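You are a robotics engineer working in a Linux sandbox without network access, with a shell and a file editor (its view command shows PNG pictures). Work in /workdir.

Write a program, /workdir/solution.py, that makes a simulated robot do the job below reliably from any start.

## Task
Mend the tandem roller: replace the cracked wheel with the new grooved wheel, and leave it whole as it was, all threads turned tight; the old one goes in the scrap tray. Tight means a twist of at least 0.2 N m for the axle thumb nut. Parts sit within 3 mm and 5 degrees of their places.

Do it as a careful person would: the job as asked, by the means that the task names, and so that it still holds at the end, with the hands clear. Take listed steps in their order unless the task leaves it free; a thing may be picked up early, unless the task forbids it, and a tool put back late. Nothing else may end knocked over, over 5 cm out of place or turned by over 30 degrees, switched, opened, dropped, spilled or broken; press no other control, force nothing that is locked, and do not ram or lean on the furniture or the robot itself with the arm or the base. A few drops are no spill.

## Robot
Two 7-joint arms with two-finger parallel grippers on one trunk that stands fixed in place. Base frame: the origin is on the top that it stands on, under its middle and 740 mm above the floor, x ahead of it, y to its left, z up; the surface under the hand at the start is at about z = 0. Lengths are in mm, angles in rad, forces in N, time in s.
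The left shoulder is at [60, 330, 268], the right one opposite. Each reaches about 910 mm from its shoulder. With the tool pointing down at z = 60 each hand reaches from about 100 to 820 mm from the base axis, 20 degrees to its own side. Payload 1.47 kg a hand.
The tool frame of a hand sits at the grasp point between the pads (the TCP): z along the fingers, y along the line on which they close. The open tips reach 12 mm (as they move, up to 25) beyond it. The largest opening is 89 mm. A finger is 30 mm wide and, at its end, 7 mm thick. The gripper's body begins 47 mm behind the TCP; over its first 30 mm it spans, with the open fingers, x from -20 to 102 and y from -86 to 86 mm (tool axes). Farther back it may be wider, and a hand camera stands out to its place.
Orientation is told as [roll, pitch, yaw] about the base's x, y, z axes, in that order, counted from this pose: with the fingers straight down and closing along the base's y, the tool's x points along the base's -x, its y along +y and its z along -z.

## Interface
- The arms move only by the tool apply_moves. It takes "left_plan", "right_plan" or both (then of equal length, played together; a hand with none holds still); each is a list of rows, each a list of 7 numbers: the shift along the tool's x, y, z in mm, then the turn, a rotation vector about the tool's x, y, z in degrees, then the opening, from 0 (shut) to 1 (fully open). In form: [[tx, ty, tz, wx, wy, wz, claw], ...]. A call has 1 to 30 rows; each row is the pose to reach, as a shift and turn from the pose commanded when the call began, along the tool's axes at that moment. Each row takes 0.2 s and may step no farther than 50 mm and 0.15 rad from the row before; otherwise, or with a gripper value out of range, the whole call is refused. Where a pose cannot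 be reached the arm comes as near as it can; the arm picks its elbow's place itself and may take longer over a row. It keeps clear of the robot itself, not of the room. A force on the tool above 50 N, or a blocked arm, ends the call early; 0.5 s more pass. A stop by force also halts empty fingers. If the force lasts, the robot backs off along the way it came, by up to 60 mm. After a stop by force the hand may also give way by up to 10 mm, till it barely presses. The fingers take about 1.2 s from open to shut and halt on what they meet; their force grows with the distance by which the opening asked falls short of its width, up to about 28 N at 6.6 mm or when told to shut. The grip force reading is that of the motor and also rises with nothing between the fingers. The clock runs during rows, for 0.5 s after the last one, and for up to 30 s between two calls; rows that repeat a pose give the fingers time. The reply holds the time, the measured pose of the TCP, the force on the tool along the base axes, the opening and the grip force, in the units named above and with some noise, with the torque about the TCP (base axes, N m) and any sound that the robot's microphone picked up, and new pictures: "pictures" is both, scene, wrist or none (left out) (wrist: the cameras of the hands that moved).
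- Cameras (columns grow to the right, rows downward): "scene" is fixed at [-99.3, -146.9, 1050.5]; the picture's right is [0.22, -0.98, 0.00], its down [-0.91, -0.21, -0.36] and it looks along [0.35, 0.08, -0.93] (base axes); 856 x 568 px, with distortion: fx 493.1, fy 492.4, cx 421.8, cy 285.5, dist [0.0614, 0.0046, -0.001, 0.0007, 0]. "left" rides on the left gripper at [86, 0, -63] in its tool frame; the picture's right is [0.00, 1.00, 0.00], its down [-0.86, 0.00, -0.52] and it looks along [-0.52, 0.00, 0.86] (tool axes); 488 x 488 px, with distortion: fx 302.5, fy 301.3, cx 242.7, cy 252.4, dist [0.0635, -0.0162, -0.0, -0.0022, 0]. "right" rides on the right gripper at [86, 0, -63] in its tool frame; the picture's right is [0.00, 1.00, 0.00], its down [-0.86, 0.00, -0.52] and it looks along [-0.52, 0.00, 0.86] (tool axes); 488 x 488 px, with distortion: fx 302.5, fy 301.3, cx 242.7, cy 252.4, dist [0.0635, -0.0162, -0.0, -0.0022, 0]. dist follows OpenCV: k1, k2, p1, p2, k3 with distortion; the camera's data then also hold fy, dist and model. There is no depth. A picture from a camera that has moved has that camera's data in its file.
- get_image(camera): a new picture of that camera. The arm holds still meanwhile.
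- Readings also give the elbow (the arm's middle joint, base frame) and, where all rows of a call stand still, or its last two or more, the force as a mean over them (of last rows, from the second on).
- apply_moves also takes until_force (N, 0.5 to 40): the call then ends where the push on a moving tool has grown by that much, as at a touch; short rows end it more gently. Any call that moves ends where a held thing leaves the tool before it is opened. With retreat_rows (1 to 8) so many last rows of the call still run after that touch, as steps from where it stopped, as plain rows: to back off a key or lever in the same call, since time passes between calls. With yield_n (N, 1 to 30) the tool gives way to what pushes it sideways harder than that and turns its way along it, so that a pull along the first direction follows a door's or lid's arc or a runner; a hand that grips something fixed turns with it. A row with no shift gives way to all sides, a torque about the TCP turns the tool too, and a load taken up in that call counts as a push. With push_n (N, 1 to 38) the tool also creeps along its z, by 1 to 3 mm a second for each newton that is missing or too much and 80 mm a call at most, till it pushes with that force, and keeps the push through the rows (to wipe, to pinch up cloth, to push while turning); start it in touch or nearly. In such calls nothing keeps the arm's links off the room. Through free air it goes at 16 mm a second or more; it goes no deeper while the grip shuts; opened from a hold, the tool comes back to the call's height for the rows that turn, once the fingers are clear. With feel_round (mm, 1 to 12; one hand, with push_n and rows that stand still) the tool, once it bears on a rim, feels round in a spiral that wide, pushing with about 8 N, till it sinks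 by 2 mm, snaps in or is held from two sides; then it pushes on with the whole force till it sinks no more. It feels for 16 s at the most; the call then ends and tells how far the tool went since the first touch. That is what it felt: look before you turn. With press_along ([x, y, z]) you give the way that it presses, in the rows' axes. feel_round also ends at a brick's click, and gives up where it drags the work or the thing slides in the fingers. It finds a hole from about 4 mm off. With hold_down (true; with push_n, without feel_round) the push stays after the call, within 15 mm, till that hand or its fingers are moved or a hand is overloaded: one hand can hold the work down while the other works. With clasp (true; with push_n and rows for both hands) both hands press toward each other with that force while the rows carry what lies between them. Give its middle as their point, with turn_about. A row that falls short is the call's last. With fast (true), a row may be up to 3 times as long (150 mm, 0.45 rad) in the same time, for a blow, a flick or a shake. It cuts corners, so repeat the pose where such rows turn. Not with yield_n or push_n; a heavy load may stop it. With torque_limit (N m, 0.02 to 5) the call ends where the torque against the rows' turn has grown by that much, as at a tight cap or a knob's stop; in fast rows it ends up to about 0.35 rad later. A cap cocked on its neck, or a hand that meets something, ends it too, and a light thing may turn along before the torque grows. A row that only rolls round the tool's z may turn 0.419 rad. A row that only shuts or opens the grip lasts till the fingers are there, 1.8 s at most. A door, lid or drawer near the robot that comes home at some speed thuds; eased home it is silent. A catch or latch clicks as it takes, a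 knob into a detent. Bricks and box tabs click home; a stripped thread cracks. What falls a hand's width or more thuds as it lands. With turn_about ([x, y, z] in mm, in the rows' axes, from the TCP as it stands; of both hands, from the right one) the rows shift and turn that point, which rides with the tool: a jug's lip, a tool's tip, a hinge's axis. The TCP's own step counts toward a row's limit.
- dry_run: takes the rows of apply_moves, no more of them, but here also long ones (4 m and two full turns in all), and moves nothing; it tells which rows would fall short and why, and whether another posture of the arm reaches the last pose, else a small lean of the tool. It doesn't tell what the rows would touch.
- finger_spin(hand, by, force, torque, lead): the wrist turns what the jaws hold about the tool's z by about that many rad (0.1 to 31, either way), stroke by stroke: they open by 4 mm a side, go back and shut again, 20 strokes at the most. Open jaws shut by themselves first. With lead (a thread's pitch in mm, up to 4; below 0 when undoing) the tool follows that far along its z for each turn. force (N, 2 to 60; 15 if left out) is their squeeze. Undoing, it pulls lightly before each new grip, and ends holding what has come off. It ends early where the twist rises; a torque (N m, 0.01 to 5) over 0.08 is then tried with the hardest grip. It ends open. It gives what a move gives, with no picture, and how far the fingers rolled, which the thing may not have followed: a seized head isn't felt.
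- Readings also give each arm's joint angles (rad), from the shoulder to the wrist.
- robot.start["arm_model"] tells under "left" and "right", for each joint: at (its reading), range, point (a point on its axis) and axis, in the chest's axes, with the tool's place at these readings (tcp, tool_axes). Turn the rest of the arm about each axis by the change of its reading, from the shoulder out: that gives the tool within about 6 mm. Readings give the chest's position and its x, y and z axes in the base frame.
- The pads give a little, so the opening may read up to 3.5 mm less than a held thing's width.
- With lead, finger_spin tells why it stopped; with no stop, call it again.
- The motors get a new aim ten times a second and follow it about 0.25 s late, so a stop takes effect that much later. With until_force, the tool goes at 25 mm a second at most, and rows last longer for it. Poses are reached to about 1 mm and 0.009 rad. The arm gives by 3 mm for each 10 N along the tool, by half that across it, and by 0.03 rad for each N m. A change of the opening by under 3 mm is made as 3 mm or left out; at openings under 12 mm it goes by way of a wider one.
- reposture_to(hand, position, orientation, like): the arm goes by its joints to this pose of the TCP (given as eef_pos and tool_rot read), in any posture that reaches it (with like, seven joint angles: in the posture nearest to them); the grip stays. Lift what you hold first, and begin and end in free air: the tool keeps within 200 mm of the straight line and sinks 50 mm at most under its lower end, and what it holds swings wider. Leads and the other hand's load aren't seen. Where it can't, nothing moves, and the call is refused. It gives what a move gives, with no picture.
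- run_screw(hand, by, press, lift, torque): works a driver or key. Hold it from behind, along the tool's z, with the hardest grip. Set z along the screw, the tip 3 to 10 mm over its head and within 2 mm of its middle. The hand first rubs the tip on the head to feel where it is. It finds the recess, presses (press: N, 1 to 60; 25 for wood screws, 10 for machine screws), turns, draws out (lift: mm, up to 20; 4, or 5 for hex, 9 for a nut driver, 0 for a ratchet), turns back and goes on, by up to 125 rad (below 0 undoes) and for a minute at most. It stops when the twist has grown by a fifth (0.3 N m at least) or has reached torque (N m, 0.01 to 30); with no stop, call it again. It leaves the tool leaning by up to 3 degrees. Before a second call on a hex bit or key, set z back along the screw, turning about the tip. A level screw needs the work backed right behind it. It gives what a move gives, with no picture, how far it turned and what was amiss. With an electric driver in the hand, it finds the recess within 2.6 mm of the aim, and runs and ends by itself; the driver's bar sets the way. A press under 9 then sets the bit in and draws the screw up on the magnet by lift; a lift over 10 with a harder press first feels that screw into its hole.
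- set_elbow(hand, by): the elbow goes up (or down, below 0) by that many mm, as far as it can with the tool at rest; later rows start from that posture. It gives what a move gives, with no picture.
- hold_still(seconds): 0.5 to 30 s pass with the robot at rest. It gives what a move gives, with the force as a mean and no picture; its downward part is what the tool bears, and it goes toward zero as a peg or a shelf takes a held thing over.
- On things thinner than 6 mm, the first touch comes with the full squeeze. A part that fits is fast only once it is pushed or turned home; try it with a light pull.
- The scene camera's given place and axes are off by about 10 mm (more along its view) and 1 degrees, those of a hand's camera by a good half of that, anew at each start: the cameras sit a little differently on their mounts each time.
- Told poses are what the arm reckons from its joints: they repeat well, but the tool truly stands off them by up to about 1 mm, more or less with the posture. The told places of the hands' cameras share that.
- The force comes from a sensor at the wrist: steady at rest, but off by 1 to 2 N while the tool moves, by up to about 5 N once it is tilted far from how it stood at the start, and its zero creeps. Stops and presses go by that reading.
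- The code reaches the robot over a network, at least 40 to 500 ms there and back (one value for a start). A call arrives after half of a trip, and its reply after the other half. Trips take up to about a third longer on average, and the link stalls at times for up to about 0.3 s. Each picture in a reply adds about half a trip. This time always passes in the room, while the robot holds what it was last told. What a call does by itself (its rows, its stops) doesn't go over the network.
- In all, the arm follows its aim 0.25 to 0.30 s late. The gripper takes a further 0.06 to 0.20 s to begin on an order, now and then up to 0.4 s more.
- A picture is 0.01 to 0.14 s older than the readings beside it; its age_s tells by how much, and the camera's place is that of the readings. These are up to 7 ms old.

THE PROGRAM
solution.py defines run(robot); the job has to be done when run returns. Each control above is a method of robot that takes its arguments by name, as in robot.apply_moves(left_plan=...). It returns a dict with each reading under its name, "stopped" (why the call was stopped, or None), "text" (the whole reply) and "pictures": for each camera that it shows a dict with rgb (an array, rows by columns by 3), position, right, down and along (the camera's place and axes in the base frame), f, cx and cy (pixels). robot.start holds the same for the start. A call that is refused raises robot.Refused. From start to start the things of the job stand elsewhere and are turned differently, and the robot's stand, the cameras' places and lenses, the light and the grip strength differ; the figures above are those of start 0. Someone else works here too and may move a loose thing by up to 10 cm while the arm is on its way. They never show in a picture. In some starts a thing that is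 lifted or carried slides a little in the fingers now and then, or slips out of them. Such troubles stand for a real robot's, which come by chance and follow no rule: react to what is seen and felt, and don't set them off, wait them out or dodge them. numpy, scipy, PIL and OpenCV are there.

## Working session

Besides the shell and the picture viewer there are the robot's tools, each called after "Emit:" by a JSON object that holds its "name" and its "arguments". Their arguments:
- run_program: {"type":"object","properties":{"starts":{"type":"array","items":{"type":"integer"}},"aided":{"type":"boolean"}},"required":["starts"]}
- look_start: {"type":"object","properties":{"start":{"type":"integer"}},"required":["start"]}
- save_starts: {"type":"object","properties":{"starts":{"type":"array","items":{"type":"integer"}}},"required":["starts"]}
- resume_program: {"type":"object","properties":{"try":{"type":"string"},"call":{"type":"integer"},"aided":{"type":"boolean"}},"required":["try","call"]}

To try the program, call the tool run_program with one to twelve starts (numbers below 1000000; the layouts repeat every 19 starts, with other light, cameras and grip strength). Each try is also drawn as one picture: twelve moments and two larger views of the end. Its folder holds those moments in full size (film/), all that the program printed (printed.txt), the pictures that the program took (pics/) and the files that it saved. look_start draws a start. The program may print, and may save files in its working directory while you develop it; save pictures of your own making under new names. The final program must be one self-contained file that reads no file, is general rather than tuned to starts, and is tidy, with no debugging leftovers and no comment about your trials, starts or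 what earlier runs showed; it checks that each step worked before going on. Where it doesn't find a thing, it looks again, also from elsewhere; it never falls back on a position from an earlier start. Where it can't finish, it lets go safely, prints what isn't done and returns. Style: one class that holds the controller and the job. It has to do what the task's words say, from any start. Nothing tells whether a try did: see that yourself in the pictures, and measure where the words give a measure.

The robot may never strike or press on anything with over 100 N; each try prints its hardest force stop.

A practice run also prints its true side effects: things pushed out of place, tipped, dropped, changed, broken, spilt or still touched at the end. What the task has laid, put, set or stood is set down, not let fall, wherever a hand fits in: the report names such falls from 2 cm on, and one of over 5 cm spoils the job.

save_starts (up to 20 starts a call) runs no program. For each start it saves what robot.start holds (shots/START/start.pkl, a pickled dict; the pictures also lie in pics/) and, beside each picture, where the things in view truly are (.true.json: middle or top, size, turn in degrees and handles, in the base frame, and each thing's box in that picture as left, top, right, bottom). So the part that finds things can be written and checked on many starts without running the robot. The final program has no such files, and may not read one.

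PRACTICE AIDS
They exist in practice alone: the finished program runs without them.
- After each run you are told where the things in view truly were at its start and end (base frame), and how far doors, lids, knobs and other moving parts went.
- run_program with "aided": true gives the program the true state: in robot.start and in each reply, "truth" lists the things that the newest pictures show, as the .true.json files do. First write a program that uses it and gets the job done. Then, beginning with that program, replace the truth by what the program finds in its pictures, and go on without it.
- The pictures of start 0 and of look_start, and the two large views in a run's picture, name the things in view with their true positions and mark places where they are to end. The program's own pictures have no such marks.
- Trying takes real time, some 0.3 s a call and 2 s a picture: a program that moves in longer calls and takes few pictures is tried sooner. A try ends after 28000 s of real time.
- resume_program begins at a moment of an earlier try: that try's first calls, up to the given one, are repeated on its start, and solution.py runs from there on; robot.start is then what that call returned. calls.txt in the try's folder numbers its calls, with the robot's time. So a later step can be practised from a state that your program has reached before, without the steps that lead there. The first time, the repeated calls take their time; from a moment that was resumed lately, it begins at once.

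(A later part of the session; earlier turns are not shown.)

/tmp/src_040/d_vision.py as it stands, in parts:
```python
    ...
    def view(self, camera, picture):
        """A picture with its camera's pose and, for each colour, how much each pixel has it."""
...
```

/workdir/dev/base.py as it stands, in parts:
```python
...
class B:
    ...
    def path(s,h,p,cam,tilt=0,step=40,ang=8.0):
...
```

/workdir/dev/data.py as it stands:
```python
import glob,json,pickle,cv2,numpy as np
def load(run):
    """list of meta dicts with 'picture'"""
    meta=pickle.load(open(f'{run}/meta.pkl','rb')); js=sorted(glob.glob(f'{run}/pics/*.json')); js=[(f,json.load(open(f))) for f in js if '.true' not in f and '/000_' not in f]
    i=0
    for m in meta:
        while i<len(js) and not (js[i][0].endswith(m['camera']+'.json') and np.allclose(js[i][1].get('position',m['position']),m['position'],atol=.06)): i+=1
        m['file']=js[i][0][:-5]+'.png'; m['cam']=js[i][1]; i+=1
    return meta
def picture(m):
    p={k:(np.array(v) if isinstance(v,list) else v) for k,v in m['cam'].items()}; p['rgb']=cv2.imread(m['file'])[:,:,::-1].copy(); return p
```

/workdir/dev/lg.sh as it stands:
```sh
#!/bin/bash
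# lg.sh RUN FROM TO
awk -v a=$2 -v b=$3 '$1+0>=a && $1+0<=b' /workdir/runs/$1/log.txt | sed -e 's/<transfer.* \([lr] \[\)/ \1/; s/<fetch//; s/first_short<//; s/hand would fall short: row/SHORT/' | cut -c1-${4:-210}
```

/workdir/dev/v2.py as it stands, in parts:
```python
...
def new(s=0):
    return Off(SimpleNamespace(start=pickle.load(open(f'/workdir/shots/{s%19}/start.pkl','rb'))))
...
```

Emit:
{"name": "run_program", "arguments": {"starts": [0,2,9,6,19,12], "aided": true}}

```text
start 0: the program ran to its end; ended at 861 s after 743 calls; force stops 0; side effects: tr scrap was pushed out of place; picture: runs/041_start0/film.png
truly, at the start (base frame, mm): grooved wheel middle [317.0, 239.0, 7.0], turned 117.0 degrees; grooved wheel middle [135.0, 61.0, 13.0], turned -90.0 degrees; carriage cover middle [143.0, 100.0, 34.0], turned -90.0 degrees; axle thumb nut middle [135.0, 139.0, 45.0], turned -90.0 degrees; axle thumb nut middle [135.0, 61.0, 45.0], turned -90.0 degrees; cracked wheel middle [135.0, 139.0, 13.0], turned -90.0 degrees; scrap tray top [120.0, -200.0, 4.0], turned -90.0 degrees; leaflet middle [494.0, 183.0, 133.0], turned -85.0 degrees; scrap tray middle [120.0, -200.0, 15.0], turned -90.0 degrees
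truly, at the end (base frame, mm): grooved wheel middle [317.0, 239.0, 7.0], turned 117.0 degrees; spacer collar middle [255.0, -20.0, 5.0], turned 8.0 degrees; grooved wheel middle [135.0, 61.0, 13.0], turned -86.0 degrees; spacer collar middle [135.0, 61.0, 25.0], turned -86.0 degrees; carriage cover middle [255.0, 99.0, 4.0], turned -91.0 degrees; axle thumb nut middle [336.0, 140.0, 8.0], turned -80.0 degrees; axle thumb nut middle [336.0, 60.0, 8.0], turned -80.0 degrees; cracked wheel middle [275.0, -114.0, 7.0], turned -175.0 degrees; scrap tray top [182.0, -232.0, 4.0], turned -144.0 degrees; scrap tray middle [182.0, -232.0, 15.0], turned -144.0 degrees
Stopped: the cracked wheel: it is nowhere to be seen. Not done: lay the cracked wheel in the scrap tray; fit the new wheel and its spacer; put the cover on and turn the nuts tight; check the mended roller
252:cracke:it left the fingers 298:cracke:it left the fingers 346:cracke:it is nowhere to be seen 390:cracke:it is nowhere to be seen 435:cracke:it is nowhere to be seen 478:cracke:it is nowhere to be seen 523:cracke:it is nowhere to be seen 566:cracke:it is nowhere to be seen 611:cracke:it is nowhere to be seen 654:cracke:it is nowhere to be seen 699:cracke:it is nowhere to be seen 743:cracke:it is nowhere to be seen

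start 2: the program ran to its end; ended at 787 s after 513 calls; force stops 0; side effects: none; picture: runs/041_start2/film.png
truly, at the start (base frame, mm): grooved wheel middle [269.0, 237.0, 7.0], turned 64.0 degrees; grooved wheel middle [185.0, 61.0, 13.0], turned -90.0 degrees; carriage cover middle [193.0, 100.0, 34.0], turned -90.0 degrees; axle thumb nut middle [185.0, 139.0, 45.0], turned -90.0 degrees; axle thumb nut middle [185.0, 61.0, 45.0], turned -90.0 degrees; cracked wheel middle [185.0, 139.0, 13.0], turned -90.0 degrees; scrap tray top [170.0, -200.0, 4.0], turned -90.0 degrees; leaflet middle [517.0, 10.0, 133.0], turned -89.0 degrees; tandem roller carriage middle [193.0, 100.0, 24.0], turned -90.0 degrees; scrap tray middle [170.0, -200.0, 15.0], turned -90.0 degrees
truly, at the end (base frame, mm): grooved wheel middle [185.0, 139.0, 13.0], turned 49.0 degrees; grooved wheel middle [185.0, 61.0, 13.0], turned -89.0 degrees; carriage cover middle [193.0, 99.0, 33.0], turned -90.0 degrees; axle thumb nut middle [185.0, 139.0, 45.0], turned -62.0 degrees; axle thumb nut middle [185.0, 61.0, 45.0], turned -71.0 degrees; cracked wheel middle [169.0, -199.0, 11.0], turned -73.0 degrees; scrap tray top [170.0, -200.0, 4.0], turned -90.0 degrees
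The roller is mended, and the cracked wheel lies in the scrap tray.
237:cracke:it left the fingers tw0.31 tw0.29

start 9: the program ran to its end; ended at 892 s after 484 calls; force stops 0; side effects: none; picture: runs/041_start9/film.png
truly, at the start (base frame, mm): grooved wheel middle [66.0, 173.0, 7.0], turned 85.0 degrees; grooved wheel middle [185.0, 61.0, 13.0], turned -90.0 degrees; carriage cover middle [193.0, 100.0, 34.0], turned -90.0 degrees; axle thumb nut middle [185.0, 139.0, 45.0], turned -90.0 degrees; axle thumb nut middle [185.0, 61.0, 45.0], turned -90.0 degrees; cracked wheel middle [185.0, 139.0, 13.0], turned -90.0 degrees; scrap tray top [170.0, -200.0, 4.0], turned -90.0 degrees; leaflet middle [535.0, 32.0, 133.0], turned -81.0 degrees; tandem roller carriage middle [193.0, 100.0, 24.0], turned -90.0 degrees; scrap tray middle [170.0, -200.0, 15.0], turned -90.0 degrees
truly, at the end (base frame, mm): grooved wheel middle [185.0, 139.0, 13.0], turned 131.0 degrees; grooved wheel middle [185.0, 61.0, 13.0], turned -91.0 degrees; carriage cover middle [193.0, 99.0, 33.0], turned -91.0 degrees; axle thumb nut middle [185.0, 139.0, 45.0], turned -100.0 degrees; axle thumb nut middle [185.0, 61.0, 45.0], turned -69.0 degrees; cracked wheel middle [171.0, -189.0, 11.0], turned 0.0 degrees; scrap tray top [170.0, -200.0, 4.0], turned -90.0 degrees
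The roller is mended, and the cracked wheel lies in the scrap tray.
tw0.34 tw0.33

start 6: the program ran to its end; ended at 767 s after 464 calls; force stops 0; side effects: none; picture: runs/041_start6/film.png
truly, at the start (base frame, mm): grooved wheel middle [339.0, 81.0, 7.0], turned -165.0 degrees; grooved wheel middle [589.0, -65.0, 13.0], turned 0.0 degrees; spacer collar middle [589.0, -65.0, 25.0], turned 0.0 degrees; carriage cover middle [550.0, -57.0, 34.0], turned 0.0 degrees; axle thumb nut middle [511.0, -65.0, 45.0], turned 0.0 degrees; axle thumb nut middle [589.0, -65.0, 45.0], turned 0.0 degrees; cracked wheel middle [511.0, -65.0, 13.0], turned 0.0 degrees; scrap tray top [850.0, -80.0, 4.0], turned 0.0 degrees; tandem roller carriage middle [550.0, -57.0, 24.0], turned 0.0 degrees; leaflet middle [661.0, 203.0, 133.0], turned -10.0 degrees
truly, at the end (base frame, mm): grooved wheel middle [510.0, -64.0, 13.0], turned 87.0 degrees; grooved wheel middle [589.0, -65.0, 13.0], turned 0.0 degrees; carriage cover middle [549.0, -57.0, 33.0], turned 0.0 degrees; axle thumb nut middle [511.0, -65.0, 45.0], turned -18.0 degrees; axle thumb nut middle [589.0, -65.0, 45.0], turned 17.0 degrees; cracked wheel middle [844.0, -73.0, 11.0], turned 126.0 degrees; scrap tray top [849.0, -80.0, 4.0], turned 0.0 degrees
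The roller is mended, and the cracked wheel lies in the scrap tray.
tw0.29 tw0.37

start 19: the program ran to its end; ended at 1798 s after 1720 calls; force stops 0; side effects: none; picture: runs/041_start19/film.png
truly, at the start (base frame, mm): grooved wheel middle [317.0, 239.0, 7.0], turned 117.0 degrees; grooved wheel middle [135.0, 61.0, 13.0], turned -90.0 degrees; carriage cover middle [143.0, 100.0, 34.0], turned -90.0 degrees; axle thumb nut middle [135.0, 139.0, 45.0], turned -90.0 degrees; axle thumb nut middle [135.0, 61.0, 45.0], turned -90.0 degrees; cracked wheel middle [135.0, 139.0, 13.0], turned -90.0 degrees; scrap tray top [120.0, -200.0, 4.0], turned -90.0 degrees; leaflet middle [494.0, 183.0, 133.0], turned -85.0 degrees; short offcut middle [755.0, -146.0, 422.0], turned 88.0 degrees; scrap tray middle [120.0, -200.0, 15.0], turned -90.0 degrees
truly, at the end (base frame, mm): grooved wheel middle [317.0, 239.0, 7.0], turned 117.0 degrees; spacer collar middle [256.0, -20.0, 5.0], turned 0.0 degrees; grooved wheel middle [135.0, 60.0, 13.0], turned -90.0 degrees; spacer collar middle [135.0, 60.0, 25.0], turned -90.0 degrees; carriage cover middle [256.0, 98.0, 4.0], turned -90.0 degrees; axle thumb nut middle [335.0, 140.0, 8.0], turned -82.0 degrees; axle thumb nut middle [335.0, 60.0, 8.0], turned -79.0 degrees; cracked wheel middle [119.0, -201.0, 11.0], turned -55.0 degrees; scrap tray top [120.0, -200.0, 4.0], turned -90.0 degrees; tandem roller carriage middle [144.0, 100.0, 24.0], turned -90.0 degrees; leaflet middle [494.0, 183.0, 133.0], turned -85.0 degrees; scrap tray middle [120.0, -200.0, 15.0], turned -90.0 degrees; short offcut middle [755.0, -146.0, 422.0], turned 88.0 degrees; gasket reel middle [850.0, -400.0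, 464.0], turned 94.0 degrees
Stopped: the cracked wheel: the tray is not found at rest. Not done: lay the cracked wheel in the scrap tray; fit the new wheel and its spacer; put the cover on and turn the nuts tight; check the mended roller
260:cracke:it does not come to rest where it  436:cracke:the tray is not found at rest 576:cracke:the tray is not found at rest 719:cracke:the tray is not found at rest 861:cracke:the tray is not found at rest 1003:cracke:the tray is not found at rest 1143:cracke:the tray is not found at rest 1285:cracke:the tray is not found at rest 1428:cracke:the tray is not found at rest 1570:cracke:the tray is not found at rest 1710:cracke:the tray is not found at rest

start 12: the program ran to its end; ended at 767 s after 642 calls; force stops 0; side effects: none; picture: runs/041_start12/film.png
truly, at the start (base frame, mm): grooved wheel middle [143.0, -9.0, 7.0], turned 161.0 degrees; grooved wheel middle [489.0, -65.0, 13.0], turned 0.0 degrees; carriage cover middle [450.0, -57.0, 34.0], turned 0.0 degrees; axle thumb nut middle [411.0, -65.0, 45.0], turned 0.0 degrees; axle thumb nut middle [489.0, -65.0, 45.0], turned 0.0 degrees; cracked wheel middle [411.0, -65.0, 13.0], turned 0.0 degrees; scrap tray top [750.0, -80.0, 4.0], turned 0.0 degrees; leaflet middle [585.0, 208.0, 133.0], turned 19.0 degrees; tandem roller carriage middle [450.0, -57.0, 24.0], turned 0.0 degrees
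truly, at the end (base frame, mm): grooved wheel middle [143.0, -9.0, 7.0], turned 161.0 degrees; spacer collar middle [330.0, 35.0, 5.0], turned -30.0 degrees; grooved wheel middle [489.0, -65.0, 13.0], turned 0.0 degrees; spacer collar middle [489.0, -65.0, 25.0], turned 0.0 degrees; carriage cover middle [450.0, -166.0, 4.0], turned 0.0 degrees; axle thumb nut middle [309.0, -126.0, 8.0], turned 95.0 degrees; axle thumb nut middle [589.0, 14.0, 8.0], turned 44.0 degrees; cracked wheel middle [289.0, -45.0, 7.0], turned 23.0 degrees; scrap tray top [750.0, -80.0, 4.0], turned 0.0 degrees; short offcut middle [696.0, 555.0, 422.0], turned 178.0 degrees; short offcut middle [684.0, 620.0, 422.0], turned 179.0 degrees; tandem roller carriage middle [450.0, -57.0, 24.0], turned 0.0 degrees
Stopped: the cracked wheel: it is nowhere to be seen. Not done: lay the cracked wheel in the scrap tray; fit the new wheel and its spacer; put the cover on and turn the nuts tight; check the mended roller
248:cracke:it left the fingers 317:cracke:it is nowhere to be seen 353:cracke:it is nowhere to be seen 390:cracke:it is nowhere to be seen 426:cracke:it is nowhere to be seen 462:cracke:it is nowhere to be seen 498:cracke:it is nowhere to be seen 534:cracke:it is nowhere to be seen 570:cracke:it is nowhere to be seen 606:cracke:it is nowhere to be seen 642:cracke:it is nowhere to be seen
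```

```bash
cd /workdir; f(){ dev/lg.sh $1 $2 $3 400 | grep -v " dry \| pic " | sed -e 's/q \[[^]]*\]//; s/Tz [^ ]*//; s/apply_ //' | cut -c1-${4:-190}; }; f 041_start0 240 346 | grep -v "views_round"; echo; f 041_start12 240 317 | grep -v "views_round"
```

```text
242 345.4 follow<travel<approach<take r [136.1, 139.8, 90.4] yaw -0.2 lean 0.2 F [-0.1, 0.0, 0.3]  w 60.8 g 0.0 
243 345.4 ## on roller brown <136.1 139.3 6.0 y-90.0 l0.0> 0.48
243 345.4    truth cracked[135.0, 139.0, 13.0]y-83.0t0
244 346.9 follow<settle<take<step_with r [135.9, 138.9, 52.2] yaw -0.2 lean 0.2 F [0.1, 0.0, 0.4]  w 60.8 g 0.1 
245 348.7 feel<take<step_with<step_with r [136.0, 140.6, 31.2] yaw -0.2 lean 0.2 F [0.1, 0.1, 0.3]  w 60.8 g 0.0 
246 349.7 follow<settle<take<step_with r [136.4, 139.2, 30.4] yaw 0.3 lean 0.4 F [-0.1, 0.1, -0.1]  w 60.8 g 0.2 
247 351.8 jaws<close_on<take<step_with r [136.3, 139.2, 30.3] yaw 0.3 lean 0.3 F [-0.2, 0.1, 0.3]  w 47.5 g 27.3 
247 351.8 ## hold cracked wheel
247 351.8    truth cracked[135.0, 139.0, 13.0]y-83.0t0
248 355.8 feel<take<step_with<step_with r [137.1, 139.4, 81.0] yaw 0.3 lean 0.4 F [-0.3, -0.1, -0.4]  w 47.5 g 27.6 
251 358.8 follow<travel<view_tray<scrap r [133.2, -162.0, 125.1] yaw 62.0 lean 7.4 F [-0.1, 0.4, -0.1]  w 18.4 g 1.6  stopped in row 12 (right hand): the held thing left the tool; the comman
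252 360.4 hold_s follow<travel<view_tray<scrap r [133.4, -162.3, 125.1] yaw 62.0 lean 7.6 F [-0.2, 0.1, 0.2]  w 0.0 g 22.7 
252 360.4 ## TROUBLE cracked wheel it left the fingers
253 361.6 jaws<back_off r [133.4, -162.3, 125.0] yaw 62.0 lean 7.6 F [-0.1, 0.0, 0.3]  w 11.9 g 0.0 
267 376.7 ## spot brown <145.2 -109.3 14.6 y147.8 l178.3> 1.50 63
267 376.7    truth cracked[145.0, -109.0, 7.0]y-28.0t0
281 390.6 ## spot brown <145.2 -109.4 14.6 y77.1 l178.4> 1.51 70
281 390.6    truth cracked[145.0, -109.0, 7.0]y-28.0t0
281 390.6 ## located astray <144.9 -109.7 0.0 y-4.8 l0.0>
283 397.7 follow<travel<use<step_with r [470.9, -330.0, 509.9] yaw -0.0 lean 0.2 F [-0.2, 0.1, 0.3]  w 88.9 g 0.0 
284 399.5 repost take_posture<use<step_with<step_with r [472.2, -330.2, 508.2] yaw -0.2 lean 0.1 F [0.3, 0.5, 0.0]  w 88.9 g 0.1 
285 402.2 repost take_posture<use<step_with<step_with l [471.7, 330.3, 508.9] yaw -0.2 lean 0.2 F [0.2, 0.2, 0.1]  w 88.9 g 0.1 
288 408.1 follow<travel<approach<take l [147.3, -110.0, 83.4] yaw -18.7 lean 0.1 F [0.0, 0.0, 0.2]  w 76.0 g 0.1 
289 409.2 follow<settle<take<step_with l [145.2, -109.5, 74.3] yaw -19.2 lean 0.1 F [0.2, 0.0, 0.3]  w 76.0 g 0.1 
290 412.4 feel<take<step_with<step_with l [145.7, -110.5, 24.7] yaw -19.2 lean 0.1 F [-0.2, 0.1, 0.3]  w 76.0 g 0.1 
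291 413.4 follow<settle<take<step_with l [145.3, -109.1, 24.1] yaw -19.2 lean 0.1 F [-0.3, 0.1, 0.5]  w 76.0 g 0.1 
292 414.5 follow<settle<take<step_with l [144.2, -109.5, 24.1] yaw -19.2 lean 0.1 F [-0.2, 0.3, 0.3]  w 76.0 g 0.1 
293 415.5 follow<settle<take<step_with l [145.2, -109.6, 24.2] yaw -18.7 lean 0.3 F [-0.2, -0.1, 0.0]  w 76.0 g 0.1 
294 421.2 jaws<close_on<take<step_with l [144.9, -109.9, 26.8] yaw -18.7 lean 0.5 F [-0.3, -0.4, 4.9]  w 49.3 g 27.8 
294 421.2 ## hold cracked wheel
294 421.2    truth cracked[142.0, -108.0, 7.0]y-34.0t0
295 425.6 feel<take<step_with<step_with l [144.9, -110.2, 81.0] yaw -18.7 lean 0.3 F [0.0, -0.2, -1.2]  w 49.3 g 27.8 
298 428.6 follow<travel<view_tray<scrap l [124.0, -191.2, 128.2] yaw 51.7 lean 0.3 F [0.0, -0.3, 0.1]  w 0.0 g 20.9 
298 428.6 ## TROUBLE cracked wheel it left the fingers
299 429.8 jaws<back_off l [124.0, -191.2, 128.2] yaw 51.7 lean 0.3 F [0.0, 0.1, 0.3]  w 11.9 g 0.0 
320 448.1 ## spot brown <266.2 -113.3 13.7 y41.9 l178.4> 0.20 4
320 448.1    truth cracked[275.0, -114.0, 7.0]y-175.0t0
346 475.0 ## TROUBLE cracked wheel it is nowhere to be seen

240 330.9 ## on roller brown <410.5 -66.4 6.0 y0.1 l0.0> 0.85
240 330.9    truth cracked[411.0, -65.0, 13.0]y0.0t0
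241 332.2 follow<settle<take<step_with l [410.5, -65.9, 52.7] yaw -89.9 lean 0.2 F [0.1, 0.1, 0.0]  w 60.7 g 0.1 
242 334.0 feel<take<step_with<step_with l [410.6, -66.9, 30.9] yaw -89.9 lean 0.2 F [0.0, 0.0, 0.0]  w 60.7 g 0.0 
243 335.9 jaws<close_on<take<step_with l [410.5, -66.9, 30.9] yaw -89.9 lean 0.3 F [0.0, -0.1, 0.2]  w 48.0 g 26.7 
243 335.9 ## hold cracked wheel
243 335.9    truth cracked[411.0, -65.0, 13.0]y0.0t0
244 339.9 feel<take<step_with<step_with l [410.3, -66.8, 80.9] yaw -89.9 lean 0.2 F [-0.4, 0.0, -0.4]  w 48.0 g 26.9 
247 341.5 follow<travel<view_tray<scrap l [492.1, -77.9, 93.8] yaw -72.3 lean 5.1 F [-0.5, 0.0, 0.0]  w 18.7 g 1.6  stopped in row 5 (left hand): the held thing left the tool; the commanded 
248 343.0 hold_s follow<travel<view_tray<scrap l [492.2, -77.8, 93.8] yaw -72.3 lean 5.1 F [-0.3, 0.0, 0.1]  w 0.0 g 22.5 
248 343.0 ## TROUBLE cracked wheel it left the fingers
249 344.2 jaws<back_off l [492.2, -77.8, 93.8] yaw -72.3 lean 5.1 F [-0.3, 0.1, 0.0]  w 12.1 g 0.0 
261 355.9 ## spot brown <445.2 -74.0 27.0 y-160.9 l155.3> 1.22 148
261 355.9    truth grooved[489.0, -65.0, 13.0]y0.0t0 spacer [489.0, -65.0, 25.0]y1.0t0 cracked[449.0, -72.0, 20.0]y11.0t23
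261 355.9 ## located astray <450.7 -72.1 14.3 y-161.7 l24.7>
263 362.7 follow<travel<use<step_with l [472.5, 329.6, 509.3] yaw -0.4 lean 0.3 F [-0.1, -0.1, -0.3]  w 88.4 g 0.1 
264 364.9 repost take_posture<use<step_with<step_with l [472.0, 329.8, 508.5] yaw -0.1 lean 0.1 F [-0.2, 0.1, 0.2]  w 88.4 g 0.2 
265 367.5 repost take_posture<use<step_with<step_with r [471.8, -329.9, 509.1] yaw -0.2 lean 0.3 F [-0.2, 0.2, -0.4]  w 88.9 g 0.1 
266 367.5 ## odd [<443.2 -77.4 42.9 y-41.3 l24.7>] 61.92 17.31
268 372.2 follow<travel<approach<take r [442.1, -75.5, 104.1] yaw -41.1 lean 24.7 F [-0.6, 1.2, 0.5]  w 62.0 g 0.0 
269 373.2 follow<settle<take<step_with r [443.3, -77.4, 93.0] yaw -41.1 lean 24.8 F [-0.5, 1.1, 0.5]  w 62.0 g 0.0 
270 376.4 feel<take<step_with<step_with r [443.3, -78.2, 43.1] yaw -41.5 lean 24.6 F [-0.4, 0.8, 0.4]  w 62.0 g 0.0 
271 377.4 follow<settle<take<step_with r [443.4, -77.4, 42.8] yaw -41.5 lean 24.6 F [-0.2, 1.2, 0.3]  w 62.0 g 0.1 
272 379.3 jaws<close_on<take<step_with r [443.1, -77.5, 42.7] yaw -41.3 lean 24.8 F [0.0, 1.1, 0.6]  w 47.5 g 27.2 
272 379.3 ## hold cracked wheel
272 379.3    truth cracked[448.0, -71.0, 20.0]y12.0t24
273 383.5 feel<take<step_with<step_with r [443.0, -77.6, 95.6] yaw -41.3 lean 24.8 F [-0.1, 1.1, -0.2]  w 47.5 g 27.9 
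276 386.1 follow<travel<lay<park r [292.7, -47.6, 74.0] yaw -30.0 lean 0.3 F [-0.1, -0.2, -0.9]  w 47.5 g 27.5 
277 388.5 feel<lay<park<step_with r [293.4, -48.1, 41.4] yaw -30.0 lean 0.5 F [-0.1, -0.1, -0.9]  w 47.5 g 27.2 
278 390.4 feel<lay<park<step_with r [293.9, -47.9, 31.3] yaw -30.1 lean 0.1 F [-0.1, -0.3, 0.2]  w 47.5 g 27.0  stopped in row 7 (right hand): the force on the tool changed by as much as was
279 391.6 jaws<let_go<lay<park r [293.9, -47.9, 31.3] yaw -30.1 lean 0.1 F [-0.1, -0.1, -0.2]  w 59.6 g 0.1 
280 392.8 follow<let_go<lay<park r [293.1, -47.8, 76.2] yaw -30.1 lean 0.3 F [-0.1, -0.1, -0.5]  w 59.6 g 0.1 
292 403.2 ## spot brown <294.9 -45.6 13.2 y-112.2 l179.6> 0.46 32
292 403.2    truth cracked[289.0, -45.0, 7.0]y23.0t0
305 416.3 ## spot brown <294.4 -45.5 13.2 y116.7 l179.8> 0.37 16
305 416.3    truth cracked[289.0, -45.0, 7.0]y23.0t0
317 428.8 ## spot brown <293.9 -44.9 14.9 y77.0 l175.1> 0.26 4
317 428.8    truth cracked[289.0, -45.0, 7.0]y23.0t0
317 428.8 ## TROUBLE cracked wheel it is nowhere to be seen
```

```bash
cd /workdir; f(){ dev/lg.sh $1 $2 $3 400 | grep -v " dry \| pic " | sed -e 's/q \[[^]]*\]//; s/Tz [^ ]*//; s/apply_ //' | cut -c1-${4:-190}; }; f 041_start19 285 400 | grep -v "travel<views_round"
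```

```text
287 422.7 follow<travel<approach<take l [336.3, -19.5, 83.6] yaw -51.7 lean 0.4 F [0.3, -0.5, 0.4]  w 75.9 g 0.0 
288 423.8 follow<settle<take<step_with l [335.5, -18.9, 75.0] yaw -51.6 lean 0.3 F [0.2, -0.6, 0.8]  w 75.9 g 0.1 
289 424.9 follow<settle<take<step_with l [335.9, -20.1, 74.2] yaw -51.6 lean 0.3 F [0.3, -0.7, 0.8]  w 75.9 g 0.0 
290 426.0 follow<settle<take<step_with l [335.3, -18.9, 75.0] yaw -51.6 lean 0.2 F [0.1, -0.5, 0.4]  w 75.9 g 0.0 
291 427.1 follow<settle<take<step_with l [335.7, -20.0, 74.0] yaw -51.6 lean 0.2 F [0.3, -0.5, 0.5]  w 75.9 g 0.0 
292 430.4 feel<take<step_with<step_with l [335.5, -18.6, 25.2] yaw -51.9 lean 0.3 F [0.4, -0.5, 0.6]  w 75.9 g 0.1 
293 431.4 follow<settle<take<step_with l [334.6, -19.2, 24.9] yaw -51.9 lean 0.3 F [0.1, -0.4, 0.5]  w 75.9 g 0.0 
294 432.5 follow<settle<take<step_with l [334.7, -19.8, 24.7] yaw -51.9 lean 0.3 F [0.1, -0.3, 0.3]  w 75.9 g 0.0 
295 433.6 follow<settle<take<step_with l [335.8, -19.2, 24.4] yaw -51.9 lean 0.2 F [0.2, -0.5, 0.4]  w 75.9 g 0.0 
296 434.7 follow<settle<take<step_with l [335.7, -19.3, 24.5] yaw -51.9 lean 0.2 F [0.1, -0.7, 0.4]  w 75.9 g 0.1 
297 436.7 jaws<close_on<take<step_with l [335.7, -19.3, 24.6] yaw -51.9 lean 0.2 F [0.1, -0.6, 0.4]  w 47.5 g 27.1 
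297 436.7 ## hold cracked wheel
297 436.7    truth cracked[335.0, -19.0, 7.0]y-150.0t0
298 441.2 feel<take<step_with<step_with l [335.0, -19.5, 80.7] yaw -51.9 lean 0.2 F [0.1, -0.7, 0.1]  w 47.5 g 27.3 
301 445.1 follow<travel<view_tray<scrap l [120.5, -201.6, 126.8] yaw 51.4 lean 0.2 F [0.3, -0.6, 0.0]  w 47.5 g 27.2 
302 445.1 ## recognise red <120.0 -202.6 0.0 y90.6 l0.0> 0.44
302 445.1    truth cracked[120.0, -202.0, 109.0]y-47.0t0 scrap t[120.0, -200.0, 15.0]y-90.0t0
331 467.2 ## recognise red <121.9 -200.9 0.0 y90.7 l0.0> 0.70
331 467.2    truth
336 474.8 follow<travel<view_tray<scrap l [330.4, -209.1, 200.1] yaw -10.8 lean 0.1 F [0.3, -0.7, 0.6]  w 88.8 g 0.0 
337 479.5 follow<travel<view_tray<scrap l [121.4, -200.8, 128.2] yaw 51.8 lean 0.2 F [0.4, -0.9, 0.7]  w 88.8 g 0.1 
338 479.5 ## recognise red <119.8 -203.4 0.0 y90.4 l0.0> 0.42
338 479.5    truth cracked[119.0, -201.0, 11.0]y-55.0t0 scrap t[120.0, -200.0, 15.0]y-90.0t0
366 500.4 ## recognise red <122.6 -201.1 0.0 y91.1 l0.0> 0.64
366 500.4    truth
371 508.0 follow<travel<view_tray<scrap l [330.5, -208.2, 200.0] yaw -10.6 lean 0.3 F [0.1, -0.7, 0.3]  w 88.8 g 0.0 
372 512.7 follow<travel<view_tray<scrap l [122.7, -200.8, 128.4] yaw 51.6 lean 0.3 F [0.3, -0.8, 0.5]  w 88.8 g 0.0 
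373 512.7 ## recognise red <120.1 -203.4 0.0 y90.5 l0.0> 0.42
373 512.7    truth cracked[119.0, -201.0, 11.0]y-55.0t0 scrap t[120.0, -200.0, 15.0]y-90.0t0
```

```bash
cd /workdir; cat > dev/v14.py <<'E'
# RUN:call:layer ... -> picture beside its colour layer
import sys; sys.path.insert(0,'/workdir/dev')
from v2 import *
A=[]
for a in sys.argv[1:]:
    run,n,layer=a.split(':'); meta=load('runs/'+run); m=new(int(run.split('start')[1]))
    x=[x for x in meta if x['n']>=int(n)][0]; p=picture(x); v=m.view(x['camera'],p); print(a,x['camera'],m.bench_tone)
    L=np.dstack([v.layers['bench'],v.layers['white'],v.layers[layer]])*255
    A.append(np.vstack([p['rgb'][:,:,::-1],L.astype('u1')]))
cv2.imwrite('v/a.png',np.hstack(A))
E
python3 dev/v14.py 041_start19:338:red 041_start12:287:brown 041_start0:319:brown
```

```text
Traceback (most recent call last):
  File "/workdir/dev/v14.py", line 6, in <module>
    run,n,layer=a.split(':'); meta=load('runs/'+run); m=new(int(run.split('start')[1]))
                                   ~~~~^^^^^^^^^^^^^
  File "/workdir/dev/data.py", line 8, in load
    m['file']=js[i][0][:-5]+'.png'; m['cam']=js[i][1]; i+=1
              ~~^^^
IndexError: list index out of range
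```

View /workdir/v/a.png

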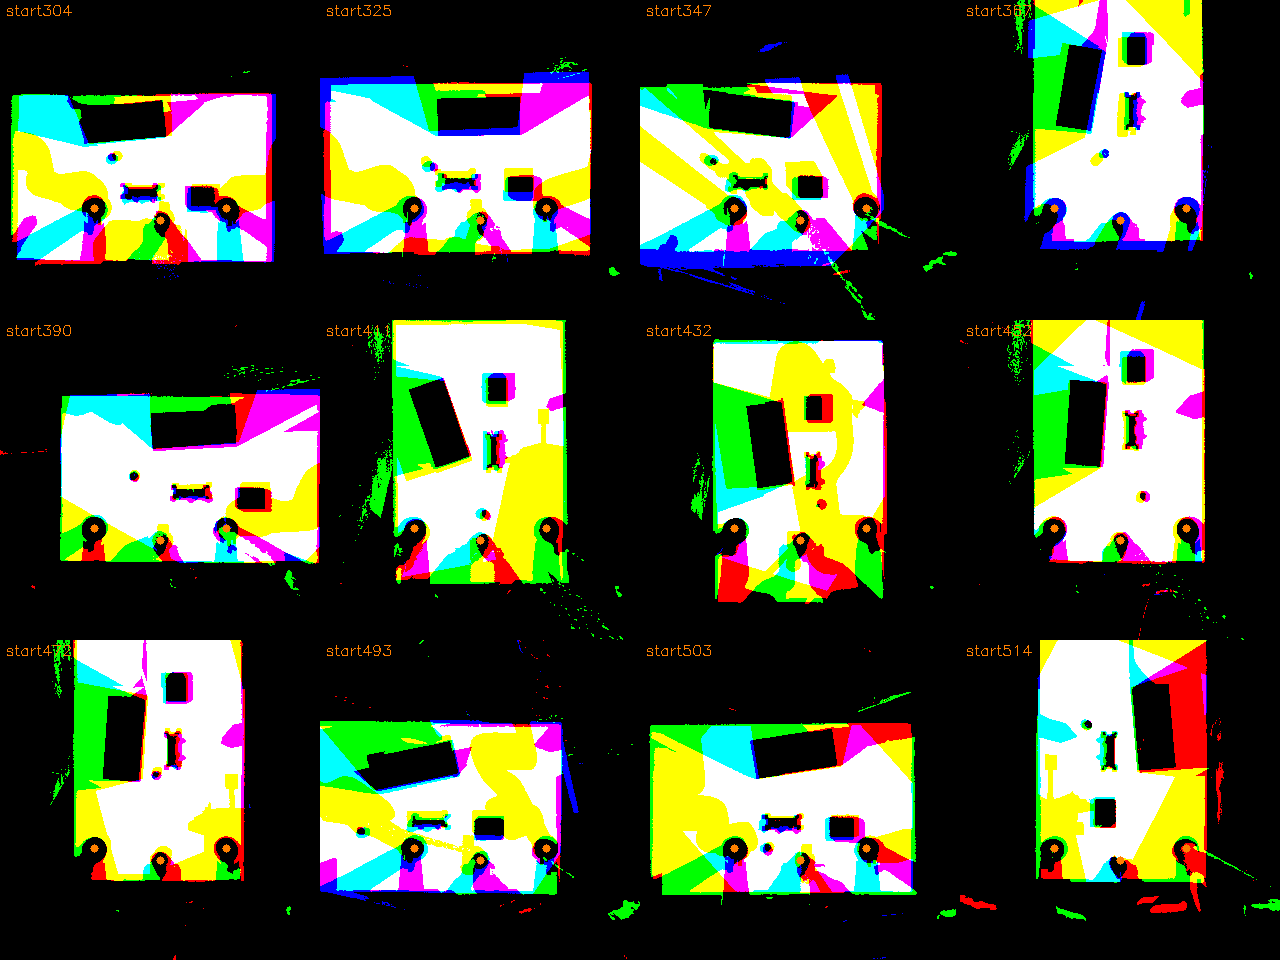

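```bash
cd /workdir && wc -l src/*.py dev/drive.py dev/hook.py && cat src/a_head.py src/b_class.py
```

```text
  191 src/a_head.py
   27 src/b_class.py
  252 src/c_motion.py
  236 src/d_vision.py
  813 src/e_job.py
   67 dev/drive.py
   46 dev/hook.py
 1632 total
"""Mend the tandem roller: swap its cracked wheel for the new one.

Lengths are in mm, angles in degrees, and poses are 4 x 4 matrices in the base frame.
A part's frame sits in the middle of its underside. The roller's frame sits on the bench
midway between its studs, with x along them and y toward its back wall. A hand's frame sits
at the TCP, with x toward its camera and z up the wrist.
"""
import re
from contextlib import suppress
from itertools import product
from types import SimpleNamespace

import cv2
import numpy as np
from numpy.linalg import inv, norm
from scipy.optimize import least_squares
from scipy.spatial.transform import Rotation

HANDS = ('left', 'right')
FLIP = np.diag([1.0, -1.0, -1.0, 1.0])      # between a hand's frame and its tool frame
FULL_OPENING = 88.9
WRIST_LIMIT = 146                           # roll either way from "camera away from the shoulder"
REACH = (180, 705)                          # of an upright hand, from its shoulder
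HAND_LENGTH = 330                           # from the wrist joint to the TCP
PITCH_RANGE = (-28, 65)                     # how far a hand near the bench tips its camera up
# Points on a finger: across it, then out from its pad and up from its tip
FINGER = [*product(range(-15, 16, 5), ((0, 0), (3.5, 0), (7, 0), (8, 9), (18, 40), (28, 55))),
          *product((-8, 0, 8), ((10, 7), (13, 7), (13, 17), (13, 28)))]
OPEN_X = 330                                # this far ahead a hand turns clear of the robot

STUD_X = 39
STUD_TOP = 48.5
COVER_Y = 8                                 # the cover's middle lies behind the studs
THREAD_START = 43                           # height of a nut's underside where the thread takes
TRAY_FLOOR = 4
LEAD = 1.0                                  # of the threads, for each turn
TIGHT = 0.2                                 # N m
BENCH_TONE = np.float32([-0.25, 0.04, 4.85])    # logs of red / green, blue / green and green


def pose(x=0.0, y=0.0, z=0.0, yaw=0.0):
    """An upright pose, or an array of them if the arguments are arrays."""
    x, y, z, yaw = np.broadcast_arrays(x, y, z, np.radians(yaw))
    out = np.zeros(x.shape + (4, 4))
    out[..., 0, 0] = out[..., 1, 1] = np.cos(yaw)
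    out[..., 1, 0] = np.sin(yaw)
    out[..., 0, 1] = -np.sin(yaw)
    out[..., 2, 2] = out[..., 3, 3] = 1
    out[..., :3, 3] = np.stack([x, y, z], -1)
    return out


def motion(steps):
    """Poses from rows of three shifts and a rotation vector."""
    steps = np.asarray(steps, float)
    out = pose(steps[..., 0], steps[..., 1], steps[..., 2])
    out[..., :3, :3] = Rotation.from_rotvec(steps[..., 3:], degrees=True).as_matrix()
    return out


def steps_of(poses):
    """Rows of three shifts and a rotation vector from poses."""
    turns = Rotation.from_matrix(poses[..., :3, :3]).as_rotvec(degrees=True)
    return np.concatenate([poses[..., :3, 3], turns], -1)


def placed(poses, points):
    """Points given in a frame, as they lie once that frame has these poses."""
    return points @ np.swapaxes(poses[..., :3, :3], -1, -2) + poses[..., None, :3, 3]


def raised(frame, by):
    return pose(z=by) @ frame


def apart(one, other):
    """The level distance between poses."""
    return norm(one[..., :2, 3] - other[..., :2, 3], axis=-1)


def wrap(angle):
    return (angle + 180) % 360 - 180


def yaw_and_lean(frame):
    """Split an orientation into a turn about the vertical and the lean that follows it."""
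    axis = np.cross([0, 0, 1], frame[:3, 2])
    lean = axis / max(norm(axis), 1e-9) * np.degrees(np.arctan2(norm(axis), frame[2, 2]))
    upright = motion([0, 0, 0, *-lean]) @ frame
    return np.degrees(np.arctan2(upright[1, 0], upright[0, 0])), lean


def yaw_of(frame):
    return yaw_and_lean(frame)[0]


def tilt_of(frame):
    return np.degrees(np.arccos(np.clip(frame[..., 2, 2], -1, 1)))


def pitched(angle):
    """A hand's own turn that tips its camera up."""
    return motion([0, 0, 0, 0, -angle, 0])


def levelling(up):
    """The pitch that turns a direction in the hand's frame straight up."""
    return wrap(np.degrees(np.arctan2(up[..., 0], up[..., 2])) - 45) + 45


def tip_depth(opening):
    """How far the fingers reach beyond the TCP."""
    return np.interp(opening, (27, 49, 62, 75, 89), (25, 22.4, 20, 17, 12))


def leaning(frame, lean):
    """The pose tipped about its own origin by a rotation vector in base axes."""
    return motion([*frame[:3, 3], *lean]) @ pose(*-frame[:3, 3]) @ frame


def ramp(values, zero, one):
    return np.clip((values - zero) / (one - zero), 0, 1)


def circle(radius, count=32):
    """Points round a level circle and their outward normals."""
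    angles = np.linspace(0, 2 * np.pi, count, endpoint=False)
    normals = np.stack([np.cos(angles), np.sin(angles), 0 * angles], 1)
    return radius * normals, normals


def ring(radius, x=0.0, y=0.0, z=0.0):
    points, normals = circle(radius, 24)
    return points + [x, y, z], normals


def rectangle(length, width, count=10):
    """Points round a level rectangle and their outward normals."""
    along = np.linspace(-0.9, 0.9, count)
    sides = [((x, y, 0), (x - y * t, y + x * t, 0))
             for x, y in ((1, 0), (0, 1), (-1, 0), (0, -1)) for t in along]
    normals, points = np.array(sides).transpose(1, 0, 2)
    return points * [length / 2, width / 2, 0], normals


def prism(outline, height, colour, bores=(), foot=0, **more):
    """An upright shape: its lower and upper outline, its body and the rims on its two faces."""
    points, normals = outline
    up = np.array([0, 0, height])
    rims = np.hstack([outline] + [ring(radius, x, y) for x, y, radius in bores])
    return SimpleNamespace(points=np.vstack([points + [0, 0, foot], points + up]),
                           normals=np.vstack([normals, normals]),
                           body=np.vstack([points, points + up]),
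                           top=(rims[0] + up, rims[1]), underside=rims,
                           height=height, width=2 * points[:, 1].max(), colour=colour, **more)


def sheet(length, width, slope):
    """A sheet that leans back from its foot, as a shape without thickness."""
    points, normals = rectangle(length, width, 14)
    tip = motion([0, 0, 0, slope, 0, 0])
    return SimpleNamespace(points=np.tile(placed(tip, points + [0, width / 2, 0]), (2, 1)),
                           normals=np.tile(placed(tip, normals), (2, 1)), colour='white')


# grasp: height of the TCP over a part's underside; band: the heights that the pads can hold;
# yaws: the turns that make a difference
WHEEL_BORES = [(0, 0, 11), (0, 0, 5)]
NUT = prism(circle(13.5), 16, 'brass', [(0, 0, 3)], foot=10, grasp=27.5, band=(6.5, 15.5), yaws=[0])
NUT.underside = np.hstack([ring(13.5, z=6.5), ring(3.3)])           # its head stands on a boss
NUT.body = np.vstack([ring(7)[0], ring(13.5, z=6.5)[0], ring(13.5, z=16)[0]])
SPACER = prism(circle(11), 9, 'orange', [(0, 0, 5.2)], grasp=27.2, band=(0, 9), yaws=[0])
NEW_WHEEL = prism(circle(24), 14, 'white', WHEEL_BORES, grasp=24.5, band=(0, 14), yaws=[0])
OLD_WHEEL = prism(circle(24), 14, 'brown', WHEEL_BORES, grasp=24.5, band=(0, 14), yaws=[0])
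COVER = prism(rectangle(160, 46), 8.5, 'dark', [(x, -COVER_Y, 3.3) for x in (-STUD_X, STUD_X)],
              grasp=25, band=(0, 8.5), yaws=range(0, 180, 6))
TRAY = prism(rectangle(130, 100), 30, 'red', yaws=range(0, 180, 10))
LEAFLET = sheet(420, 297, 63)
WHEEL_Z, SPACER_Z, COVER_Z, NUT_Z = 6, 20, 29, 37
SEARCH = np.vstack([np.zeros((2, 3)), circle(1.3, 6)[0], circle(2.6, 10)[0]])   # round a stud

# Solids as x, y, half length, half width, height, corner radius and steepness from the front
CARRIAGE_SOLIDS = [(0, COVER_Y, 80, 23, WHEEL_Z, 0, 99), (0, 29, 80, 2, COVER_Z, 0, 99),
                   *[(x, 0, 4, 4, STUD_TOP, 4, 99) for x in (-STUD_X, STUD_X)],
                   *[(x, y, 14.5, 11.5, 6, 0, 99) for x in (-82.5, 82.5) for y in (-20.5, 36.5)],
                   *[(x, y, 4, 4, 9, 4, 99) for x in (-88.5, 88.5) for y in (-23.5, 39.5)]]
TRAY_SOLIDS = [(0, 0, 65, 50, TRAY_FLOOR - 2, 0, 99),
               *[(x, 0, 3, 50, 30, 0, 99) for x in (-62.5, 62.5)],
               *[(0, y, 65, 3, 30, 0, 99) for y in (-47.5, 47.5)]]
LEAFLET_SOLIDS = [(0, 97, 212, 97, 267, 0, 2)]


class RollerMender:
    """Finds the things, takes the roller apart, swaps the wheel and builds it up again."""

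    def __init__(self, robot):
        self.robot = robot
        self.state = robot.start
        self.shoulder = {hand: np.add(robot.start['arm_model'][hand]['point'][0],
                                      robot.start['chest position'])[:2] for hand in HANDS}
        self.columns = [np.zeros(2), *self.shoulder.values()]       # the trunk and the arms' feet
        self.opening = dict.fromkeys(HANDS, FULL_OPENING)
        self.hand = self.main_hand = HANDS[0]
        self.load = self.grip = None        # the part in the hand, and its pose there
        self.grip_width = 0
        self.sure = True                    # whether that pose can be trusted
        self.mount = {}                     # how a camera sits off its told pose
        self.bench_tone = {}
        self.random = np.random.default_rng(0)
        self.roller = self.leaflet = self.tray = None
        self.overview = []
        self.parts = []
        self.new_wheel = self.cover = None
        self.nuts = self.spacers = self.wheels = ()     # one of each for each stud
        self.stud = None                    # the one with the cracked wheel
        self.cover_yaws = np.array([0, 180])    # of the hand on the cover, that work at the roller
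        self.taken = []                     # places on the bench that turned out not to be free
```

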